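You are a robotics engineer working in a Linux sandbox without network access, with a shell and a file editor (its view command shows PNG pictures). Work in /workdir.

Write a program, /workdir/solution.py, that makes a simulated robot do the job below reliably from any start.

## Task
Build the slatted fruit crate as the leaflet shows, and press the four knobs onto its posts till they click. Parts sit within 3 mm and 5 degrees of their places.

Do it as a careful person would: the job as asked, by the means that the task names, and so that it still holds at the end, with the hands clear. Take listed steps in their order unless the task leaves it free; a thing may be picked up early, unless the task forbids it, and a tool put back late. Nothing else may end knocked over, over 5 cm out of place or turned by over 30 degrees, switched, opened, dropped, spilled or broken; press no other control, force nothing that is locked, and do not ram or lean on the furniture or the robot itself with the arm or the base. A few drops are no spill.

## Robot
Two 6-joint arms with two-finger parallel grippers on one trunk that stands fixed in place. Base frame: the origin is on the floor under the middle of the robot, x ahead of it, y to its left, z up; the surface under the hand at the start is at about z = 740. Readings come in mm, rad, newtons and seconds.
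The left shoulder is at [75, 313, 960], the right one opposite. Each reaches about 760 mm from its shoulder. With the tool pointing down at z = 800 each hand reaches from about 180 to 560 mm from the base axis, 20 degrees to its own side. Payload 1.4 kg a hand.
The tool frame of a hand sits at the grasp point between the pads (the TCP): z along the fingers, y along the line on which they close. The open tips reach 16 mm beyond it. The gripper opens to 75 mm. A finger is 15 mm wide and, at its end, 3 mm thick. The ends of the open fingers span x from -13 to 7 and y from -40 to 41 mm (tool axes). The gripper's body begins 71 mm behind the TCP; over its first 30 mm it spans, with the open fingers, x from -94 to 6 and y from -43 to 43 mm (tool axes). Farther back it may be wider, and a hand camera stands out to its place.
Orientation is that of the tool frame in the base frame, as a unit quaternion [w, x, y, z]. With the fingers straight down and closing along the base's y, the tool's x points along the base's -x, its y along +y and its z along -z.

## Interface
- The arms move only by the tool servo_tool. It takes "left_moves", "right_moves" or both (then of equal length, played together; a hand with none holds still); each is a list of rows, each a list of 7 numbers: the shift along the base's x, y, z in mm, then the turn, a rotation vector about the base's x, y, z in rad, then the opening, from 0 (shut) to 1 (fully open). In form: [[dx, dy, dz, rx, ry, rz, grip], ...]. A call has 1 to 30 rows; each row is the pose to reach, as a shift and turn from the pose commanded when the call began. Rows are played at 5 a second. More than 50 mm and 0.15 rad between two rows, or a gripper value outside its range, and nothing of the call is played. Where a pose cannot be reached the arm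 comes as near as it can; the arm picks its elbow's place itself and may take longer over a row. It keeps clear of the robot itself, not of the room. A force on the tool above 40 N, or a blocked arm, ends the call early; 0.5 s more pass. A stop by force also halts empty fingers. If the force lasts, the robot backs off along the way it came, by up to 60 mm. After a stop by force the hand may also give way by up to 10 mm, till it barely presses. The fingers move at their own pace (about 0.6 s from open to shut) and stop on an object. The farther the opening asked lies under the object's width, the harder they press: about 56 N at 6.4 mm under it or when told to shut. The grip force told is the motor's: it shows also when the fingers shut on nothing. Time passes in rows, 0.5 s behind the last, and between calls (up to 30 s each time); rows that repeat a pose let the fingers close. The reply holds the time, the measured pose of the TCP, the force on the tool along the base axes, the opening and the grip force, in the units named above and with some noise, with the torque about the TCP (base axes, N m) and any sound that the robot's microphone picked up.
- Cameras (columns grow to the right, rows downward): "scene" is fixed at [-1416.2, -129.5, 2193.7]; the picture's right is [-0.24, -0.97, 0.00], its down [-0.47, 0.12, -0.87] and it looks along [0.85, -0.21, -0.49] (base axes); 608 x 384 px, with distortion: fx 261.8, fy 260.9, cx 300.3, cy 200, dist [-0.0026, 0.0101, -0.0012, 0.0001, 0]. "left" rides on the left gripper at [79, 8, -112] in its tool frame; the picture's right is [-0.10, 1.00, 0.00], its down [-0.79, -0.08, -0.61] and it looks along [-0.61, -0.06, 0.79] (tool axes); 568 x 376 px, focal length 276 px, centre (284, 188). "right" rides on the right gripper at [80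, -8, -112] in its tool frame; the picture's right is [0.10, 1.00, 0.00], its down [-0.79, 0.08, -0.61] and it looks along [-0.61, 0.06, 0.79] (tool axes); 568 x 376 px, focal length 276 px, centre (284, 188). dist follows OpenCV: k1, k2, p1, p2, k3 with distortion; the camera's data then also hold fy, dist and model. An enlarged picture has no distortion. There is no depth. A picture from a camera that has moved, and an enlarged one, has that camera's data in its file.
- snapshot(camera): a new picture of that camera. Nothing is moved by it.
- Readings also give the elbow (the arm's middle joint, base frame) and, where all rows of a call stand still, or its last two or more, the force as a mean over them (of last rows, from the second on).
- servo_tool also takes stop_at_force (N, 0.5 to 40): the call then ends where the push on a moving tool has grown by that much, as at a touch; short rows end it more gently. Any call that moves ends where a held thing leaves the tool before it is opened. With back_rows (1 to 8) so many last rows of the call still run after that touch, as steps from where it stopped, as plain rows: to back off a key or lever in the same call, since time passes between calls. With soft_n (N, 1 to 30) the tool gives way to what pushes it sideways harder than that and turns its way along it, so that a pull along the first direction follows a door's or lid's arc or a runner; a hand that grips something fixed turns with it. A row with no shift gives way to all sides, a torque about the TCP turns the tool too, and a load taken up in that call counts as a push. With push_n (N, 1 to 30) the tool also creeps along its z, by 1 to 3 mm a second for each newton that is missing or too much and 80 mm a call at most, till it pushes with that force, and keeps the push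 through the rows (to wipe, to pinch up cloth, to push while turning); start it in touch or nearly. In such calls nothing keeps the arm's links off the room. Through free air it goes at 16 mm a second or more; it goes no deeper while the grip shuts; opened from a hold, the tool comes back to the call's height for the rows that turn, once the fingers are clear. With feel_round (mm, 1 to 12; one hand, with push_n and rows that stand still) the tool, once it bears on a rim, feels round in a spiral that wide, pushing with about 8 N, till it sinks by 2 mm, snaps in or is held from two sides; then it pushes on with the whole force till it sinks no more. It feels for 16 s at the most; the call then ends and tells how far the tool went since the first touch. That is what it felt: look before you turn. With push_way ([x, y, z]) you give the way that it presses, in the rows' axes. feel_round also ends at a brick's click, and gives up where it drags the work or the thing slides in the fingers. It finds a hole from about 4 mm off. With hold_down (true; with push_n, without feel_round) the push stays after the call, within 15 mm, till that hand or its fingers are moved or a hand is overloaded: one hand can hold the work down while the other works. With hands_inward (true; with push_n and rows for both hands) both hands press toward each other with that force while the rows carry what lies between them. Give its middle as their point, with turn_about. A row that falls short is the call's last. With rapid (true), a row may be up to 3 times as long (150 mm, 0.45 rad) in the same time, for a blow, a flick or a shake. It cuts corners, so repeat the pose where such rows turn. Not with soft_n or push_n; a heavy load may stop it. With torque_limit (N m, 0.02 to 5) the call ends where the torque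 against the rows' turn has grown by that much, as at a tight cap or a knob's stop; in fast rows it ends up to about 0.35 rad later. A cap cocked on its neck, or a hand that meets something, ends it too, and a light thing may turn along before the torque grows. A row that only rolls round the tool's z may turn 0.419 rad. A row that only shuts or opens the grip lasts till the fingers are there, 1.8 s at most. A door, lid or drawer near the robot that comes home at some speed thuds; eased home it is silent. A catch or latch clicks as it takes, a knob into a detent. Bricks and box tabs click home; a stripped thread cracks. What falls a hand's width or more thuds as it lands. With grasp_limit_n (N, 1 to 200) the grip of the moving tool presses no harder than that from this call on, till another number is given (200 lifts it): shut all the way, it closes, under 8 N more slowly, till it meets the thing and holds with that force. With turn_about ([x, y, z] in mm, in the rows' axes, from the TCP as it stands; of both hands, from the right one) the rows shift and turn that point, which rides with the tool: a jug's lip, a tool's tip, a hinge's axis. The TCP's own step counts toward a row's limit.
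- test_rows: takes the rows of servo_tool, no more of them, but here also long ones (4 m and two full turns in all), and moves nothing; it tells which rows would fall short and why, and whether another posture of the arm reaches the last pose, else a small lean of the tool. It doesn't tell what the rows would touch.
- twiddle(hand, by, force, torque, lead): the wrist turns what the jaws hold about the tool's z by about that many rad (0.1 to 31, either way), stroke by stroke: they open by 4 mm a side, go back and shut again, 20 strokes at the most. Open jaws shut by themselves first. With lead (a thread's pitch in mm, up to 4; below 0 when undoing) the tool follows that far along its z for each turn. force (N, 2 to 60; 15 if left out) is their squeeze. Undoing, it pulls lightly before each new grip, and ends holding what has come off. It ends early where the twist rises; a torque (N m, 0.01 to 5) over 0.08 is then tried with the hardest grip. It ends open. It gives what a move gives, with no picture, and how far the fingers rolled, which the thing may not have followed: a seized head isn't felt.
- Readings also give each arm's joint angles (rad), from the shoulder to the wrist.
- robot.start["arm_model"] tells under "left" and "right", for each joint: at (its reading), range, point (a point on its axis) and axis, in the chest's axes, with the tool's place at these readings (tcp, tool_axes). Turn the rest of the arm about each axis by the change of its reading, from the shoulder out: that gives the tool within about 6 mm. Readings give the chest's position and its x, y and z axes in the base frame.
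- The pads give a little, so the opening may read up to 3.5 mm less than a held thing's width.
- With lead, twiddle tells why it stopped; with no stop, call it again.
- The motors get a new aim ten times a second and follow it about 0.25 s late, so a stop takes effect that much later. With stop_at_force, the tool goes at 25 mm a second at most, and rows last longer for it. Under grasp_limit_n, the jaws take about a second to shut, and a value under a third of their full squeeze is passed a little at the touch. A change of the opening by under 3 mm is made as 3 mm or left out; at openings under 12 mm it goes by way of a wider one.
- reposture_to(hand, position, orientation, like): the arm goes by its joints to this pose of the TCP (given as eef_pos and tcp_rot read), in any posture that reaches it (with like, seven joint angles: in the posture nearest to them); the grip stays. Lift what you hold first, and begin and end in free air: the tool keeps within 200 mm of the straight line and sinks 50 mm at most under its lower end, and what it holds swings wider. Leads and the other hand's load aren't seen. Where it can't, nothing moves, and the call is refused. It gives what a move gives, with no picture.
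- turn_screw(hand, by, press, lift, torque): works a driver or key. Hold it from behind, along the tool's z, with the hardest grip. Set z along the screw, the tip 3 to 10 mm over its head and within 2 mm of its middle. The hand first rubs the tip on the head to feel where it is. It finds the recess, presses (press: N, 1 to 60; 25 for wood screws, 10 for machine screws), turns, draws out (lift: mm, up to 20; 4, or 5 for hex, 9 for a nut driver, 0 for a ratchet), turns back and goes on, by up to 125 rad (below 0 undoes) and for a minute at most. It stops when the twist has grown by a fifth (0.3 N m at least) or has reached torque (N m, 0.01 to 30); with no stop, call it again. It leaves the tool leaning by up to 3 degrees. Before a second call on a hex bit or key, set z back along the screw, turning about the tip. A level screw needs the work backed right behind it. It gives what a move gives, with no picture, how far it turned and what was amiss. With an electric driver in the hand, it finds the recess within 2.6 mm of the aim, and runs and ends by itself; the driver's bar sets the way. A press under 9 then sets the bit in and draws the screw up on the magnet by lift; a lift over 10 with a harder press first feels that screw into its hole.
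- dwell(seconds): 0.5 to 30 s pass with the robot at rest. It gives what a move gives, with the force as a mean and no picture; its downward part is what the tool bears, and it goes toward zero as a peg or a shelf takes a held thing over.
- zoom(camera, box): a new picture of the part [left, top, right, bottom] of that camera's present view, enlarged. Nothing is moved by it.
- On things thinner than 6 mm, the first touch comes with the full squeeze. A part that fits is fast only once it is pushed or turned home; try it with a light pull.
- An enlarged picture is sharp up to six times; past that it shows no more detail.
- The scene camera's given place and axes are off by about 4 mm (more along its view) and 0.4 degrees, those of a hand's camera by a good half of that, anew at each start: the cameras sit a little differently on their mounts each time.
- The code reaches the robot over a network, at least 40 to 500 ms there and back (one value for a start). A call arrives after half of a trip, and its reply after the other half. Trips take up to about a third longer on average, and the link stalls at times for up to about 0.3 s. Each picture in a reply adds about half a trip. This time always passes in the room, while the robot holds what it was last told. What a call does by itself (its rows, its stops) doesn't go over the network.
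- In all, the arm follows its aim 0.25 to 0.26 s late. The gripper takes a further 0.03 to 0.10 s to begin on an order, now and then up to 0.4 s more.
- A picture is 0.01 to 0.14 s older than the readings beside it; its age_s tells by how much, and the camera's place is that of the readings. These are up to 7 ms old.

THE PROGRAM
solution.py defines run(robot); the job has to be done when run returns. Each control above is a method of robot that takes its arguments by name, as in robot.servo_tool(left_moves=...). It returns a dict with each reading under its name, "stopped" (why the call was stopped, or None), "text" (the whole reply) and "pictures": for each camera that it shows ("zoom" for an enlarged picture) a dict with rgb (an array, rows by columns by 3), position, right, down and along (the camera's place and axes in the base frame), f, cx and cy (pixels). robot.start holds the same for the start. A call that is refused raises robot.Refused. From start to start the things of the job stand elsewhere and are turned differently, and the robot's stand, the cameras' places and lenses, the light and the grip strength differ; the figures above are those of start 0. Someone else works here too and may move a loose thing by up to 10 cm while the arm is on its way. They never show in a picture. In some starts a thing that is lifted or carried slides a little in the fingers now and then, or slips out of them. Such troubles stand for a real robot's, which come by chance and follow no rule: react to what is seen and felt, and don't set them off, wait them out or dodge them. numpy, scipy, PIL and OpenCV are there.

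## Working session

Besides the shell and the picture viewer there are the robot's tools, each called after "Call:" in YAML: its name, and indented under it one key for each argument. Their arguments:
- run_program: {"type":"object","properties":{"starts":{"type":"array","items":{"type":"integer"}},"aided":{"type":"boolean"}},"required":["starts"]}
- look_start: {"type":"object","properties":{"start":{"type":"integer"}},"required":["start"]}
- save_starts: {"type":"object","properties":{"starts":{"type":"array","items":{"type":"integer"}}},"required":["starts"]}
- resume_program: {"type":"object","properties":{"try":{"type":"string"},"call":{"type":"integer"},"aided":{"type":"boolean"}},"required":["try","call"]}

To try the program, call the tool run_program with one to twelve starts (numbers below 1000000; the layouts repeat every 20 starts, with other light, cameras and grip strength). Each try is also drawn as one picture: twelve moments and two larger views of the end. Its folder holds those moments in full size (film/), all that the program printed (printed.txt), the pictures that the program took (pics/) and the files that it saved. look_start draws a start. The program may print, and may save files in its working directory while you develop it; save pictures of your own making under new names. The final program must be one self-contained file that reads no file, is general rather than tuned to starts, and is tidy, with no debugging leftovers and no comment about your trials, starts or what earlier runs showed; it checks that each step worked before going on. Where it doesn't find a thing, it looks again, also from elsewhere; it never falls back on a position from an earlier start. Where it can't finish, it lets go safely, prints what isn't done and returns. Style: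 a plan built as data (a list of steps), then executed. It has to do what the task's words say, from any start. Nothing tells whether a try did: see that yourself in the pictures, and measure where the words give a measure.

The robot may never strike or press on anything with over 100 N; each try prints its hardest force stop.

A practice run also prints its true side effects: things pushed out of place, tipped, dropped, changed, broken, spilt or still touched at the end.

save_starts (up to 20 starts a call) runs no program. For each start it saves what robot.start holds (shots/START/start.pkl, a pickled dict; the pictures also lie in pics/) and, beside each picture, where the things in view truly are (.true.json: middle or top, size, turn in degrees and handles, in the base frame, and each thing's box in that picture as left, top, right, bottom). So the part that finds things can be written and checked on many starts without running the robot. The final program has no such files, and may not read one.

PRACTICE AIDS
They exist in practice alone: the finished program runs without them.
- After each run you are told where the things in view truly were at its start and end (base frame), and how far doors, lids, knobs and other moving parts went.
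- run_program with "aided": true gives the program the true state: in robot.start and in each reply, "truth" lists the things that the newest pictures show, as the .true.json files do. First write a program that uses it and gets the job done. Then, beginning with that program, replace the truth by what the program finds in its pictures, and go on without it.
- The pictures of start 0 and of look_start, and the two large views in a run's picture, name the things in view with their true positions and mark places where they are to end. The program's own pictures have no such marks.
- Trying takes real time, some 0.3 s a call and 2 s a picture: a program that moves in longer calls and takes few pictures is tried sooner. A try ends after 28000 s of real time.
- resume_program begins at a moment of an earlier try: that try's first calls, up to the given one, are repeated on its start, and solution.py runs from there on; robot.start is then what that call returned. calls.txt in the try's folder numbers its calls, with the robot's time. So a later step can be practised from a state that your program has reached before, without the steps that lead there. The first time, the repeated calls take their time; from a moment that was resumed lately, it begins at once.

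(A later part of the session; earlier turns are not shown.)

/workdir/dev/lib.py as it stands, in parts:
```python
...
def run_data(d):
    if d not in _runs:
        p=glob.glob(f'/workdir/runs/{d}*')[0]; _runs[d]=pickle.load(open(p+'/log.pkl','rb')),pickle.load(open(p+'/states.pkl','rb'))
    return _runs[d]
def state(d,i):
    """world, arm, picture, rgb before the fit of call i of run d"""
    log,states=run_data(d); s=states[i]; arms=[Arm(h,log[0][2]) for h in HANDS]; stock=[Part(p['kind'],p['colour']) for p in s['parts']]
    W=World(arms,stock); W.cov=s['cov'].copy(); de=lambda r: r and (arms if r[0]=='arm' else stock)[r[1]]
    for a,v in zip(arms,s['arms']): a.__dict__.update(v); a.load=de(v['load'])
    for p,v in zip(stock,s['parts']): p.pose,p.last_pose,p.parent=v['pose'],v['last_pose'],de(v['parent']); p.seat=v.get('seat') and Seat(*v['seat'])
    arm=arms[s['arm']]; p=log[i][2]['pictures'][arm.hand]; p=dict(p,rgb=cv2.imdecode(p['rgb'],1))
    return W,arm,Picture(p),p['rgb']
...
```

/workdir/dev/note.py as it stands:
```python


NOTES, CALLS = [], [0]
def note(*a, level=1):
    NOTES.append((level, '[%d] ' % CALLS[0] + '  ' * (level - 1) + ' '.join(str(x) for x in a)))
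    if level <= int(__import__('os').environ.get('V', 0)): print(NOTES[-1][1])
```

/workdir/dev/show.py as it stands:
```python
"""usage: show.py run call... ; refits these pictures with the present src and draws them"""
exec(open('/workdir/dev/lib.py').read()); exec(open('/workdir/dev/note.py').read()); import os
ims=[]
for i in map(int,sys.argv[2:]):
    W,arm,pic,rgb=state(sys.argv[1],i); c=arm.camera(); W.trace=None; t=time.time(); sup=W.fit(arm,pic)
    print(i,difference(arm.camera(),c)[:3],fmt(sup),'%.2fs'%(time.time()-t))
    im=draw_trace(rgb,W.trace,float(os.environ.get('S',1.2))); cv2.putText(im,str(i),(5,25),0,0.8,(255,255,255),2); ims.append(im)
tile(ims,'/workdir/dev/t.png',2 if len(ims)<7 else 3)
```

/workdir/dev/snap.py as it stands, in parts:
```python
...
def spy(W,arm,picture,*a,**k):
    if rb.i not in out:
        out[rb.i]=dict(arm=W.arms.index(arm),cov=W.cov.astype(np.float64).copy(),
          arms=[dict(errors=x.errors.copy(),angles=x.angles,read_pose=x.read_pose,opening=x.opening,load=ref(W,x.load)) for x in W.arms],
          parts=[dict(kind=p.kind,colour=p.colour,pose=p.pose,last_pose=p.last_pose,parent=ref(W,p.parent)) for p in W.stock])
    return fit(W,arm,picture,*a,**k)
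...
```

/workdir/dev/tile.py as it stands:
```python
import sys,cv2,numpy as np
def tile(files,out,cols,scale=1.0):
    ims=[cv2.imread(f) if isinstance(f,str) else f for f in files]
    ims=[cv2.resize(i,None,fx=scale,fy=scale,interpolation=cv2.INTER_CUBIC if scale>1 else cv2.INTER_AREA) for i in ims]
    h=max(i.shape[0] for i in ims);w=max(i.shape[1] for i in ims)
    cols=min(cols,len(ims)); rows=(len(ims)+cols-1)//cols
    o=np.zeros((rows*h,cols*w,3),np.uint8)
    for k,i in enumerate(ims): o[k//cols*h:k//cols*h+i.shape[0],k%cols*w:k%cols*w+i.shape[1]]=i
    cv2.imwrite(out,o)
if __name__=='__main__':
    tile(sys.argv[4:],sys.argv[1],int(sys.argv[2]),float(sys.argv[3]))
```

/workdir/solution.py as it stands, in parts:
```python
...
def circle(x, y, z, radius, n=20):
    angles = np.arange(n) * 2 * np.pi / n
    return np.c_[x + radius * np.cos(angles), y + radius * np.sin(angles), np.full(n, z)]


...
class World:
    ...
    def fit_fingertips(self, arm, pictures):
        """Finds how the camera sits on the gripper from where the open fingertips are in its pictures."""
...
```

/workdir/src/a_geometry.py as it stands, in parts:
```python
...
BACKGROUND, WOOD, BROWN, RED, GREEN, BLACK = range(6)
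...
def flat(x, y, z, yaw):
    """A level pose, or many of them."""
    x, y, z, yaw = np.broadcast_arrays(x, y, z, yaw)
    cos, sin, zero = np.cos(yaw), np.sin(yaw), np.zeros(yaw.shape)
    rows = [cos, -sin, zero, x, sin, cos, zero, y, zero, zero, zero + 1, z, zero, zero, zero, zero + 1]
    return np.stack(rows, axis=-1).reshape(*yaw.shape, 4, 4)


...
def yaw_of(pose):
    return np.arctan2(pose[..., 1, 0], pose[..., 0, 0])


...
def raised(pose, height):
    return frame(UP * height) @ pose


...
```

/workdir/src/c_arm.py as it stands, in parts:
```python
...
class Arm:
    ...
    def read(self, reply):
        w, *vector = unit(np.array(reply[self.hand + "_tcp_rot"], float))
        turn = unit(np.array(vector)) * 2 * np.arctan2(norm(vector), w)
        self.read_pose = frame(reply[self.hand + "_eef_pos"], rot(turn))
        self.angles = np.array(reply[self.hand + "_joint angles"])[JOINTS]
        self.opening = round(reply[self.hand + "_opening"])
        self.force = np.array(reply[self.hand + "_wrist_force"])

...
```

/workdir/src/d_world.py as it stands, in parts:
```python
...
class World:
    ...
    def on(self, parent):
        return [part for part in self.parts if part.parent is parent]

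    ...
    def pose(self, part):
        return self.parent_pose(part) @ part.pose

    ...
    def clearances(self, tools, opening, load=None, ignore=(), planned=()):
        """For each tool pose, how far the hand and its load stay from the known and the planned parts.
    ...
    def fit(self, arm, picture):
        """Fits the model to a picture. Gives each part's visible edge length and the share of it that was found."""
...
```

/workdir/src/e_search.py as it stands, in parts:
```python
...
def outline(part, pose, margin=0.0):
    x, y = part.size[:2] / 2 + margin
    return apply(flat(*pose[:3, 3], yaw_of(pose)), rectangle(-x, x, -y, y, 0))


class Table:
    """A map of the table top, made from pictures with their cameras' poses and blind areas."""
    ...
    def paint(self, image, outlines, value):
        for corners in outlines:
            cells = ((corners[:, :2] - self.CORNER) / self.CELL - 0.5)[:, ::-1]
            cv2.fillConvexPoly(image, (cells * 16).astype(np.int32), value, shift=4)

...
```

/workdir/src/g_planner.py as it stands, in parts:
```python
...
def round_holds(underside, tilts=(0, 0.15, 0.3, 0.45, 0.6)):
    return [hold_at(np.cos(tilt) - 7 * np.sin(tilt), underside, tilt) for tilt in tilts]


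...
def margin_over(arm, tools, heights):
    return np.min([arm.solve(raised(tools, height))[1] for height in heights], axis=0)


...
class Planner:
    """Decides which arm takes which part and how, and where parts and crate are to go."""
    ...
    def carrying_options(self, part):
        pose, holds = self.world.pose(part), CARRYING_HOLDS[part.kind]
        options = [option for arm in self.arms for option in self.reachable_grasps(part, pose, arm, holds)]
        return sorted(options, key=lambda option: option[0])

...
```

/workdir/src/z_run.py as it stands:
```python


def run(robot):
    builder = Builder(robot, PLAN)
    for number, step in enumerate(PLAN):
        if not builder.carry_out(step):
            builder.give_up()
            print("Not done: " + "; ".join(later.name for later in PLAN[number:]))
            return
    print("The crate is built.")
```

View /tmp/t1.png

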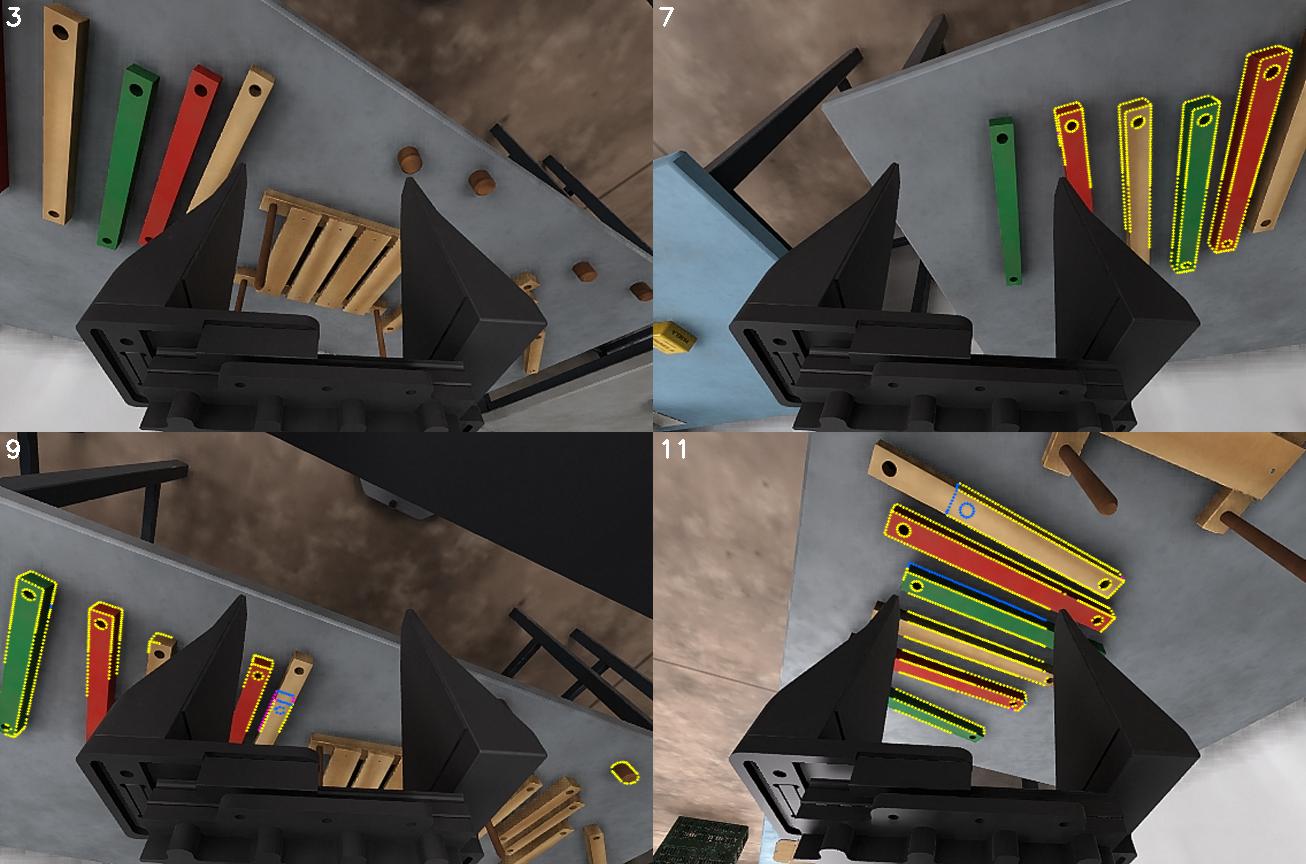

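View /workdir/dev/t.png

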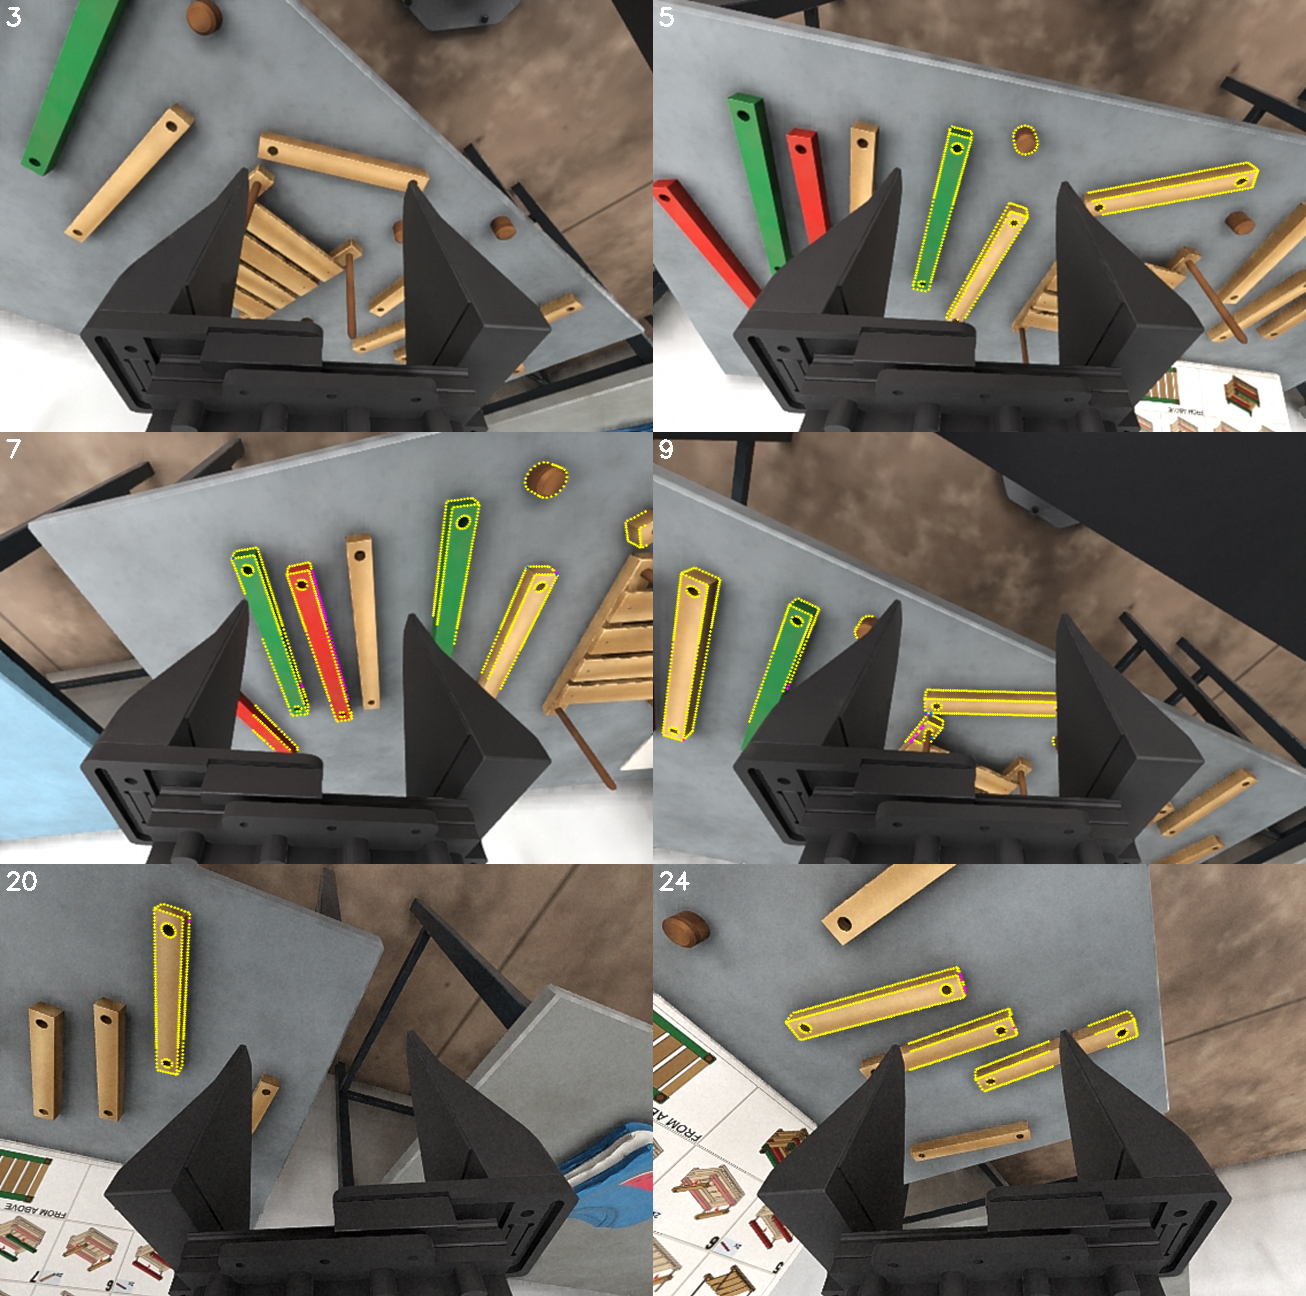

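```bash
cd /workdir && export OMP_NUM_THREADS=1 OPENBLAS_NUM_THREADS=1; cat >> dev/lib.py <<'E'
def planner_at(d,i):
    """world and planner at the last picture not after call i"""
    log,states=run_data(d); i=max(k for k in states if k<=i); W,arm,pic,rgb=state(d,i); W.fit(arm,pic)
    tb=Table.__new__(Table); tb.top=cv2.imread(glob.glob(f'/workdir/runs/{d}*')[0]+'/table.png',0)//255
    return W,Planner(W,tb)
def draw_map(P,extra=()):
    tb=P.table; im=cv2.cvtColor(tb.top*200+40,cv2.COLOR_GRAY2BGR)
    for p in P.world.on(None): tb.paint(im,[outline(p,p.pose)],{WOOD:(60,140,200),BROWN:(20,50,110),RED:(0,0,255),GREEN:(0,160,0)}[p.colour])
    for o in extra: tb.paint(im,[o],(255,0,255))
    return cv2.resize(im[::-1,::-1].copy(),None,fx=1.4,fy=1.4)
E
cat > /tmp/a.py <<'E'
exec(open('/workdir/dev/lib.py').read()); exec(open('/workdir/dev/note.py').read())
ims=[]
for d,i in [('015_start205',38),('015_start203',273),('015_start204',430),('015_start214',60)]:
    W,P=planner_at(d,i); ims.append(draw_map(P))
    if d.endswith('205'):
        for p in W.parts: print(p,p.pose[:3,3],np.degrees(yaw_of(p.pose)).round(), len(P.carrying_options(p)) if p.kind!='crate' else '')
tile(ims,'/workdir/dev/t.png',2)
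E
python3 /tmp/a.py; sed -n '/^\[24\]/,$p' runs/015_start205/notes.txt | head -30 | cut -c1-150
```

```text
crate [599.1  -96.68 740.14] -8.0 
long green slat [ 490.04 -361.75  748.94] 174.0 373
long green slat [ 491.35 -571.33  748.98] 177.0 292
long red slat [ 611.06 -658.61  748.98] 13.0 45
long red slat [ 520.25 -515.14  749.01] 180.0 295
long plain slat [ 578.5  -288.4   748.94] 168.0 280
long plain slat [ 501.03 -459.18  749.01] 175.0 340
short plain slat [391.8  -95.   748.97] 114.0 626
short plain slat [445.64 341.78 748.99] 180.0 267
short plain slat [562.82 270.61 748.98] 175.0 195
short plain slat [589.38 194.17 748.99] 169.0 163
short plain slat [613.97 451.47 748.99] 171.0 128
knob [336.46 121.46 752.  ] 38.0 117
knob [421.06  28.05 752.  ] 128.0 129
knob [ 356.53 -279.17  752.05] 110.0 74
knob [684.63  60.34 752.  ] 104.0 3
[24]   found short plain slat [616. 448. 749.] 171.0 
[24]   found knob [685.  60. 752.] 104.0 
[24]   look l [ 1.4 -3.6  1.1] s100 s100 s92 s97 k100
[26]   look l [ 0.2 -1.2  0.2] s99 s89 s81 s98
[26] mount [ 1.76 -0.2  -1.43] [ 0.56  0.83 -0.3  -0.34 -3.33  2.17]
[28]   look l [ 3.5  0.2 -1.7] c94 s100 k100
[30]   look l [0.9 1.3 0.1] c90 l76 l69 l85 l84 l95 l94 s100 s100 s95 s98 k100 k100
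[32]   look l [ 1.1 -0.5 -0.9] s100 s74 s95
[34]   look l [ 0.1 -0.   1.2] s100 s100
[36]   look l [ 0.4 -0.6  0.7] c97 s100 s96 s90 s100 k100
[38]   found short plain slat [477. 112. 749.] 4.0 
[38]   look l [0.9 0.1 0.8] c88 l82 s70 s71 s100 k100 k100 k100 s99
[38] FAIL bring the floor within reach: there is no room to work on the crate
[40] FAIL bring the floor within reach: there is no room to work on the crate
[42] FAIL bring the floor within reach: there is no room to work on the crate
[44] FAIL bring the floor within reach: there is no room to work on the crate
[46] FAIL bring the floor within reach: there is no room to work on the crate
[48] FAIL bring the floor within reach: there is no room to work on the crate
[50] FAIL bring the floor within reach: there is no room to work on the crate
[52] FAIL bring the floor within reach: there is no room to work on the crate
```

View /workdir/dev/t.png

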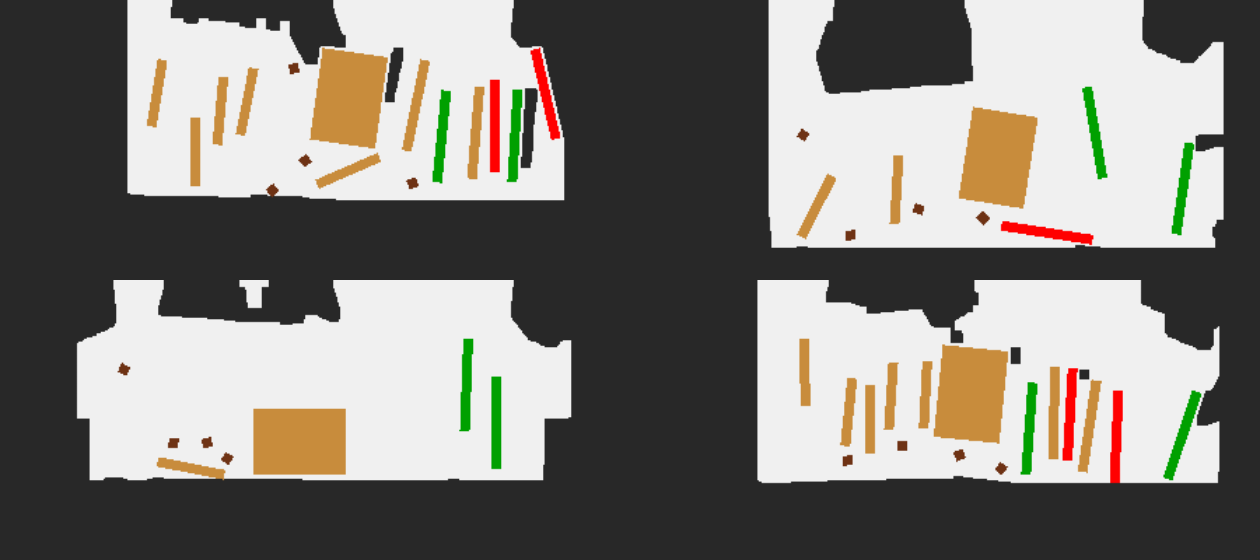

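```bash
cd /workdir && export OMP_NUM_THREADS=1 OPENBLAS_NUM_THREADS=1; cat > /tmp/a.py <<'E'
exec(open('/workdir/dev/lib.py').read()); exec(open('/workdir/dev/note.py').read()); exec(open('/workdir/src/z_run.py').read())
W,P=planner_at('015_start205',38)
k=[p for p in W.parts if p.kind=='knob'][-1]
for c,g in P.carrying_options(k):
    t=g.pose@g.hold.taking; print(c,g.arm.hand,t[:3,3],np.arcsin(g.hold.pose[0,2]),margin_over(g.arm,t,(0,35)),W.clearances([t],38),W.clearances([t],38,ignore=[P.crate]))
a=W.arms[0]
for r in (600,640,660,680,700):
  print(r,[ (round(t,1),round(float(margin_over(a,flat(60+r,300,752,0)@round_holds(-12,[t])[0].pose,(0,35))),2), W.clearances([flat(60+r,300,752,0)@round_holds(-12,[t])[0].pose],38,ignore=W.stock)[0].round()) for t in (0.5,.6,.7,.8,.9,1.0)])
W,P=planner_at('015_start203',273)
k=[p for p in W.parts if p.colour==RED and p.parent is None][0]; print(k.pose[:3,3],P.crate.pose[:3,3])
for c,g in P.carrying_options(k):
    t=g.pose@g.hold.taking; print(round(c,2),g.arm.hand,t[:3,3],t[:3,2],margin_over(g.arm,t,(0,35)).round(2),W.clearances([raised(t,h) for h in (0,35,80,130)],38))
E
python3 /tmp/a.py | sed 's/np.float64//g' | head -50
```

```text
0.6480000000000001 left [680.09  62.08 758.93] 0.9 0.23778853455091162 [0.24] [0.24]
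0.6736223109896509 left [679.77  60.18 758.93] 0.9 0.18437768901034932 [0.24] [0.24]
0.6838880689519551 left [681.13  63.71 758.93] 0.9 0.1841119310480451 [-5.38] [-5.38]
600 [(0.5, 0.14, (6.0)), (0.6, 0.25, (6.0)), (0.7, 0.32, (6.0)), (0.8, 0.38, (6.0)), (0.9, 0.43, (0.0)), (1.0, 0.46, (-14.0))]
640 [(0.5, -0.23, (6.0)), (0.6, -0.04, (6.0)), (0.7, 0.18, (6.0)), (0.8, 0.27, (6.0)), (0.9, 0.33, (0.0)), (1.0, 0.37, (-14.0))]
660 [(0.5, -0.4, (6.0)), (0.6, -0.2, (6.0)), (0.7, -0.01, (6.0)), (0.8, 0.19, (6.0)), (0.9, 0.27, (0.0)), (1.0, 0.32, (-14.0))]
680 [(0.5, -0.57, (6.0)), (0.6, -0.36, (6.0)), (0.7, -0.17, (6.0)), (0.8, 0.04, (6.0)), (0.9, 0.19, (0.0)), (1.0, 0.26, (-14.0))]
700 [(0.5, -0.75, (6.0)), (0.6, -0.53, (6.0)), (0.7, -0.33, (6.0)), (0.8, -0.15, (6.0)), (0.9, 0.05, (0.0)), (1.0, 0.18, (-14.0))]
[ 215.09 -291.22  748.96] [ 429.26 -151.94  740.97]
1.32 right [ 229.41 -212.48  762.07] [-0.1   0.41 -0.91] 0.1 [-1.75  4.82 20.71 30.  ]
1.91 right [ 229.04 -227.6   764.68] [-0.31  0.25 -0.92] 0.1 [-11.47  -8.64   7.2   30.  ]
1.91 left [ 234.41 -193.01  764.76] [-0.37 -0.51 -0.77] 0.1 [-14.75  -8.64  10.93  30.  ]
1.93 right [ 231.33 -212.77  764.68] [-0.31  0.25 -0.92] 0.12 [-11.7   -8.3    5.94  30.  ]
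1.93 left [ 236.7  -178.19  764.76] [-0.37 -0.51 -0.77] 0.12 [-14.07  -6.19  13.89  30.  ]
1.96 right [ 226.88 -242.44  765.05] [-0.26  0.43 -0.86] 0.1 [-14.75  -8.64  12.4   30.  ]
1.99 right [ 229.17 -227.62  765.05] [-0.26  0.43 -0.86] 0.12 [-13.    -8.64  10.56  30.  ]
2.01 right [ 231.46 -212.79  765.05] [-0.26  0.43 -0.86] 0.13 [-10.56  -8.64   8.31  30.  ]
2.1 left [ 231.77 -207.78  763.84] [-0.35 -0.67 -0.65] 0.1 [-14.75  -8.64   9.98  30.  ]
2.11 right [ 226.78 -242.43  764.76] [-0.2   0.6  -0.77] 0.11 [-3.16  1.44 19.31 30.  ]
2.12 left [ 234.06 -192.96  763.83] [-0.35 -0.67 -0.65] 0.12 [-10.67  -5.39  13.64  30.  ]
2.14 right [ 229.07 -227.6   764.76] [-0.2   0.6  -0.77] 0.13 [-13.06  -5.86  14.74  30.  ]
2.14 left [ 236.35 -178.14  763.83] [-0.35 -0.67 -0.65] 0.13 [-5.57  6.05 19.08 30.  ]
2.16 right [ 231.36 -212.78  764.76] [-0.2   0.6  -0.77] 0.15 [-14.75  -8.64  10.88  30.  ]
```

```bash
cd /workdir && export OMP_NUM_THREADS=1 OPENBLAS_NUM_THREADS=1; sed -n '/^\[12[0-9]\]/,/^\[170\]/p' runs/015_start204/notes.txt | cut -c1-140 | head -60; for s in 204 209 214; do grep -B7 -A6 "lost at" runs/015_start$s/notes.txt | grep -v look | cut -c1-150; done
```

```text
[123]   look l [ 0.1  0.2 -0.5] c88 l95 l71 s95 s100 s75 s98 s100 k100 k100
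[125]   look l [ 0.   0.3 -0.1] c90 l92 l75 s93 s97 s82 s100 s100 k100 k100
[125]   line up [ 0.7 -0.1  3.9  1.6 -0.1  4. ]
[127]   look l [0.1 0.3 0. ] c90 l95 l72 s96 s98 s81 s98 s100 k100 k100
[127]   line up [ 0.6 -0.2  3.9  1.6 -0.2  4.1]
[129]   look l [-0.1 -0.1 -0. ] c88 l95 l76 s96 s99 s79 s100 s100 k100 k100
[129]   line up [-0.   0.4  4.2 -0.6  0.4  3.6]
[131]   look l [ 0.2  0.1 -0.7] c90 l92 l80 s95 s100 s83 s100 k100 k100
[131] entered [ -0.3  -0.2 -12.3  -0.1  -0.2 -12.7] [-4.9  2.2 -1.6] None
[134]   release 4 above the seat [ 1.5 -0.8  1. ]
[137]   look l [ 0.6  0.1 -0.4] c88 l77 l95 l81 s98 s100 s75 s100 s100 k100 k100
[137] seated short plain slat [ 0.3 -0.2  5.6] [-0.9  0.1 -0.2] [326.4    0.75]
[139]   look l [ 0.4 -0.2 -0.1] c88 l78 l100 l85 s91 s100 s74 s96 s100 k100 k100 k100
[139] seated short plain slat [0.3 0.  6.5] [-1.6  0.1 -0.2] [334.54   0.74]
[141]   look l [ 0.5 -0.4  0.1] c85 l85 l100 l88 l90 s94 s100 s71 s98 s100 k100 k100 k100
[141] seated short plain slat [0.3 0.1 7. ] [-1.8  0.1 -0.2] [340.34   0.71]
[141] FAIL first two short slats: the short plain slat has not gone all the way down
[143] take left short plain slat [425. 134. 771.] hold [-35.   0.  10.] 0.0
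[145]   look l [-0.3 -0.   0.5] c93 l95 l70 s97 s100 s74 s93 k100 k100
[147]   look l [-0.1  0.6  0.4] c90 l91 l85 s97 s97 s95 s94 k100 k100
[147] FAIL first two short slats: something lies too near the short plain slat
[149] take left short plain slat [425. 134. 768.] hold [-35.   0.  12.] 0.2
[151]   look l [-0.4  0.2  0.3] c91 l79 l85 l67 s98 s98 s72 s95 k100 k100
[153]   look l [-0.5  0.2  0.7] c92 l87 l80 l82 s93 s100 s59 s96 k100
[155]   look l [0.3 0.3 0.5] c90 l76 l89 l69 s85 s97 s67 k100
[155]   at short plain slat [ 0.  -0.6 -0.2] [ 0.4  0.  -0.1]
[158] amiss {crate: array([1770.23,    0.07]), long red slat: array([541.64,   0.  ]), long plain slat: array([554.06,   0.17])}
[158] gone {crate: array([1773.85,    0.07]), long red slat: array([534.21,   0.  ]), long plain slat: array([453.74,   0.23])}
[158]   look l [0.2 0.5 1.1] l83 l46 s96 s98 s52 s97 k100 k100
[158] set down short plain slat [510. 210. 749.] 0.0
[161] amiss {short plain slat: array([328.45,   0.36])}
[161]   found crate [506.  79. 740.] 85.0 
[161]   look l [ 0.3  0.6 -0.1] s100 s98 s82 s95 c92
[161] FAIL first two short slats: the place for the short plain slat is no longer free
[167]   found long red slat [ 503. -232.  749.] 5.0 
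[167]   found long plain slat [ 626. -288.  749.] -179.0 
[167]   look r [-0.5  0.   0.7] l84 l83 l96 l100 l100 l95
[167] set down short plain slat [350. 380. 749.] 75.0
[171]   look l [-0.2  2.   1.9] s100 s100 s92 s97 s91 k100
[175]   look l [-0.3  0.1  1.5] s100 s100 s98 s100 s100 s93 k100
[175] take left short plain slat [561. 286. 749.] hold [-20.   0.  12.] 0.45
[177]   look l [-0.3  0.1 -0. ] c94 s100 s93 s100 s97
[179]   look l [-0.1 -0.6  0.1] c93 s100 s86 s100 s96
[181]   look l [ 0.  -0.   0.4] c93 s100 s81 s95 s100
[181]   at short plain slat [-0.2  1.  -1.5] [0.1 0.1 0.4]
[184]   look l [-1.  -0.5 -0.6] c94 s97 s91 s100 s96
[188]   look l [-2.7  0.1 -0.8] c92 l90 l97 l94 s91
[190]   look l [-0.3  0.3 -0.8] c92 l90 l100 l94 s89
[190]   line up [0.3 0.7 3.4 0.7 0.7 3.3]
[192]   look l [ 0.1  0.9 -2.1] c93 l85 l99 l85 s90
[192] entered [  0.6   0.4 -11.6  -0.    0.4 -11.4] [ 0.8 -1.8  1.1] None
[194]   release 10 above the seat [ 0.3 -0.7  0.8]
[197]   look l [ 1.   1.3 -0.9] c92 l87 l99 l91 s99
[197] seated short plain slat [0.1 0.2 1.9] [ 1.1  0.2 -0.2] [181.17   0.99]
[197] take left short plain slat [572. 347. 749.] hold [-35.   0.  11.] 0.15
[201]   look l [ 0.6 -1.   0.1] c94 s100 s100 s98 k100
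[203]   look l [ 0.6 -0.3  0.2] c97 s99 s100 s100
[205]   look l [-0.   0.3  0. ] c93 s100 s100 s100
[205]   at short plain slat [-0.  -0.  -0.1] [ 0.2 -0.4  0.1]
[208]   look l [ 0.1 -0.7 -0.4] c96 s94 s100 s100
[286] take left short plain slat [350. 380. 749.] hold [-38.   0.  10.] 0.0
[293]   at short plain slat [0.5 0.6 0.6] [0.1 0.1 0.1]
[297] stopped: stopped in row 6 (left hand): the held thing left the tool; the commanded pose is now the measured one []
[297] lost at [352. 379. 907.]
[297] FAIL second two short slats: the short plain slat slipped out of the fingers
[301]   found short plain slat [343. 356. 752.] 79.0 on side
[301] take left short plain slat [556. 409. 749.] hold [-35.   0.  11.] 0.15
--
[347] seated short plain slat [-0.   0.2  1.8] [ 1.   0.2 -0.4] [254.67   1.  ]
[347] take right long red slat [ 503. -231.  749.] hold [-55.   0.  12.] 0.45
[354]   at long red slat [-0.3  1.3  0.6] [0.1 0.3 0.1]
[356] stopped: stopped in row 4 (right hand): the held thing left the tool; the commanded pose is now the measured one []
[356] lost at [ 502. -232.  778.]
[356] FAIL two long red slats: the long red slat slipped out of the fingers
[360]   found long red slat [ 497. -235.  749.] 9.0 
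[360] take right long red slat [ 499. -234.  749.] hold [-55.   0.  12.] 0.45
[264] take right long red slat [ 476. -349.  749.] hold [-73.   0.  10.] 0.0
[270]   at long red slat [-0.4 -0.7  1.8] [ 0.1 -0.3  0.2]
[272] stopped: stopped in row 4 (right hand): the held thing left the tool; the commanded pose is now the measured one []
[272] lost at [ 476. -349.  779.]
[272] FAIL two long red slats: the long red slat slipped out of the fingers
[276]   found long red slat [ 473. -349.  749.] -6.0 
[276] take right long red slat [ 475. -350.  749.] hold [-73.   0.  10.] 0.0
[497] take right long green slat [ 445. -674.  749.] hold [-70.   0.  11.] 0.15
[505]   at long green slat [ 0.2 -0.7 -0.7] [0.2 0.1 0.1]
[509] stopped: stopped in row 4 (right hand): the held thing left the tool; the commanded pose is now the measured one []
[509] lost at [ 425. -656.  847.]
[509] FAIL two long green slats: the long green slat slipped out of the fingers
[513]   found long green slat [ 439. -661.  749.] -17.0 
[513] take right long green slat [ 437. -665.  749.] hold [-73.   0.  10.] 0.0
```

```bash
cd /workdir && export OMP_NUM_THREADS=1 OPENBLAS_NUM_THREADS=1; S=1.2 python3 dev/show.py 015_start204 137 141 155 158
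```

```text
137 [ 0.63  0.09 -0.35] c88 l77 l95 l81 s98 s100 s75 s100 s100 k100 k100 0.83s
141 [ 0.52 -0.37  0.1 ] c85 l85 l100 l88 l90 s94 s100 s71 s98 s100 k100 k100 k100 0.72s
155 [0.34 0.34 0.51] c90 l76 l89 l69 s85 s97 s67 k100 0.47s
158 [-0.22  1.04  0.21] c7 l85 l0 l45 l17 s96 s98 s57 s97 k100 k100 0.68s
```

View /workdir/dev/t.png

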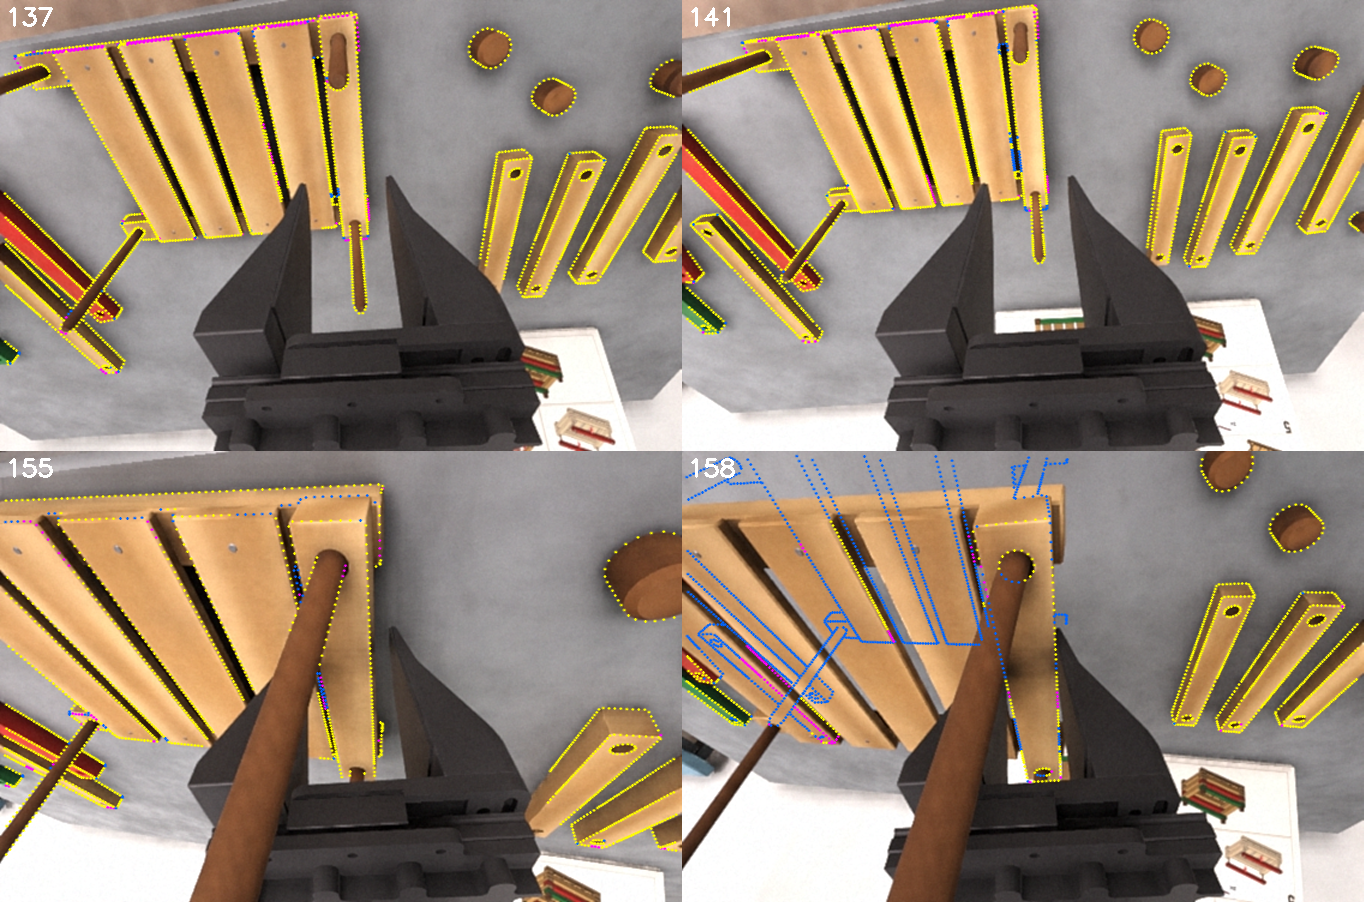

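```bash
cd /workdir && export OMP_NUM_THREADS=1 OPENBLAS_NUM_THREADS=1; cat > /tmp/a.py <<'E'
exec(open('/workdir/dev/lib.py').read()); exec(open('/workdir/dev/note.py').read())
svd=np.linalg.svd
def spy(a,**k):
    try: return svd(a,**k)
    except Exception as e: print('SVD fail finite',np.isfinite(a).all(),a.shape,np.abs(a).max()); raise
np.linalg.svd=spy
for d in ['015_start214','015_start200','015_start205','015_start206','015_start209']:
  for calls in ([3,5,7,9,11,13],):
    W,arm,pic,rgb=state(d,calls[-1]); W.fit(arm,pic)
    pics=[state(d,c)[2] for c in calls]
    print(d,W.fit_fingertips(arm,pics),W.tipdev)
    if d.endswith('214'):
        im=np.max([state(d,c)[3] for c in calls],axis=0)[120:220,180:400,::-1]; im=cv2.resize(im,None,fx=4,fy=4)
        for x,y in W.tipdev[0].reshape(2,2): cv2.circle(im,(int((x-180)*4),int((y-120)*4)),3,(0,0,255),-1)
        cv2.imwrite('/workdir/dev/t.png',im)
E
python3 /tmp/a.py; cp solution.py /tmp/sol015.py; sed -i 's/^def run(robot):\n    import time//' /tmp/sol015.py; V=0 python3 dev/replay.py runs/015_start212 2>&1 | tail -3; grep -c . runs/015_start212/notes.txt;  grep -h "seated" runs/015*/notes.txt | grep -v knob | awk -F'[][]' '{print $4}' | awk '{print $3}' | sort -n | awk '{a[NR]=$1} END {print NR; for(i=1;i<=NR;i+=int(NR/20)) printf "%s ",a[i]; print a[NR-4],a[NR-3],a[NR]}'
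```

```text
015_start214 False (array([205.7, 150.1, 355.7, 162.6]), array([  6.2, -15.8,   7.8, -14.4]), np.float64(25.4))
015_start200 True (array([208. , 152.9, 364. , 166.1]), array([0.7, 6.1, 2.4, 6.4]), np.float64(2.4))
015_start205 True (array([210.8, 151.3, 359.1, 163.7]), array([-0.3, -0.6, -0.8, -0.7]), np.float64(0.1))
015_start206 True (array([208.2, 148.2, 357.4, 160.6]), array([-1.1,  1.3, -1.4,  1. ]), np.float64(0.2))
015_start209 True (array([205.9, 148.8, 361.1, 161.5]), array([ 2.6, -4.9,  5.6, -5.1]), np.float64(6.1))
    raise LinAlgError("SVD did not converge")
numpy.linalg.LinAlgError: SVD did not converge
24
103
-4.4 -1.1 -0.8 -0.6 -0.4 -0.2 -0. 0.1 0.3 0.4 0.5 0.6 0.8 1. 1.2 1.3 1.4 1.6 1.9 2.7 5.6 3.1 3.7 7.
```

View /workdir/dev/t.png

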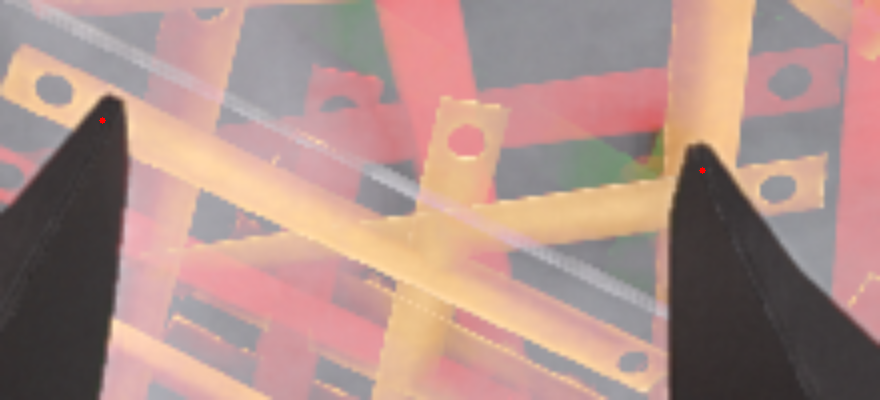

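```bash
cd /workdir && export OMP_NUM_THREADS=1 OPENBLAS_NUM_THREADS=1; cat > /tmp/a.py <<'E'
import numpy as np,sys
svd=np.linalg.svd
def spy(a,**k):
    try: return svd(a,**k)
    except Exception as e: print('SVD fail finite',np.isfinite(a).all(),a.shape,np.abs(a).max()); print(np.linalg.eigh(a.T@a)[0][-3:]); raise SystemExit
np.linalg.svd=spy
sys.argv=['x','runs/015_start212']; exec(open('/workdir/dev/replay.py').read())
E
python3 /tmp/a.py 2>&1 | tail -3; for r in runs/015_start2*; do echo -n "$r "; grep -h "mount" $r/notes.txt | cut -d' ' -f3- | tr -d '\n'; echo; done | cut -c6-170
```

```text
SVD fail finite True (530, 156) 5.230659095545432
[ 430.96 1170.34 1657.77]
calls 16 cpu 10 sim 0
015_start200 [-0.17 -0.07  4.1 ] [ 1.16  0.01  0.08  0.69 -0.68  2.09][-0.46  0.22 -1.17] [ 0.39 -0.06 -0.12 -0.24  1.68  2.83]
015_start202 [ 1.4  -0.55  1.86] [ 3.66  0.1  -0.15 -2.18  1.19  2.07][ 2.46  0.91 -0.64] [-1.43 -0.02  0.4   1.71  1.2   0.04]
015_start203 [ 0.77  2.64 -0.69] [ 0.08  0.24 -0.25 -1.52 -2.4  -0.63][ 1.56  0.34 -0.66] [ 0.01  0.37 -0.33 -0.43  0.53 -4.39]
015_start204 [0.62 1.78 0.35] [-0.21  0.54 -0.44 -0.28 -0.23 -0.52][ 3.1  -2.85 -1.95] [ 0.27 -0.75  0.24 -1.94  0.82  3.41]
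015_start205 [ 2.17 -1.55 -2.76] [-4.19  0.77 -0.4   1.02  1.62 -3.49][ 1.76 -0.2  -1.43] [ 0.56  0.83 -0.3  -0.34 -3.33  2.17]
015_start206 [ 1.44  0.43 -2.29] [ 0.08  0.8  -0.83 -0.42 -0.79  3.1 ][ 2.46  0.24 -3.26] [-0.92 -0.16  0.11 -0.48 -1.63 -0.9 ][ 1.18  0.34 -2.15] [ 0.03  0.55 -0.41
015_start208 [ 2.62 -2.83 -3.05] [-2.05  0.71 -1.02  0.    0.88 -5.03][ 0.66 -2.16  3.13] [-1.15  0.16  0.34  0.99 -2.27  2.92]
015_start209 [-2.28  0.77  0.88] [-5.53  0.05  0.04  1.94 -0.1   0.26][-1.9  -1.57  2.32] [ 1.94  0.57 -0.11 -0.02  0.1   1.21]
015_start211 [ 0.89 -0.74 -0.69] [ 0.32  0.4  -0.1   1.99  1.03 -0.12][-2.96 -2.76  5.99] [ 1.62 -0.36 -0.11 -2.58  0.45  1.98]
015_start212 [1.8  0.27 0.57] [ 0.35 -0.03  0.35  2.54  0.32  1.59]
015_start213 [-0.11  3.81  0.95] [-4.46  0.52 -0.31  1.2   0.45  0.6 ][1.82 1.87 1.67] [ 1.8   0.97 -0.53 -0.83 -0.69 -1.7 ]
015_start214 [-0.17  1.52 -2.65] [-7.24  0.14 -0.27  2.97 -1.41  2.6 ][3.1  0.35 0.41] [ 2.61  0.44 -0.25  0.64  0.08 -0.58]
```

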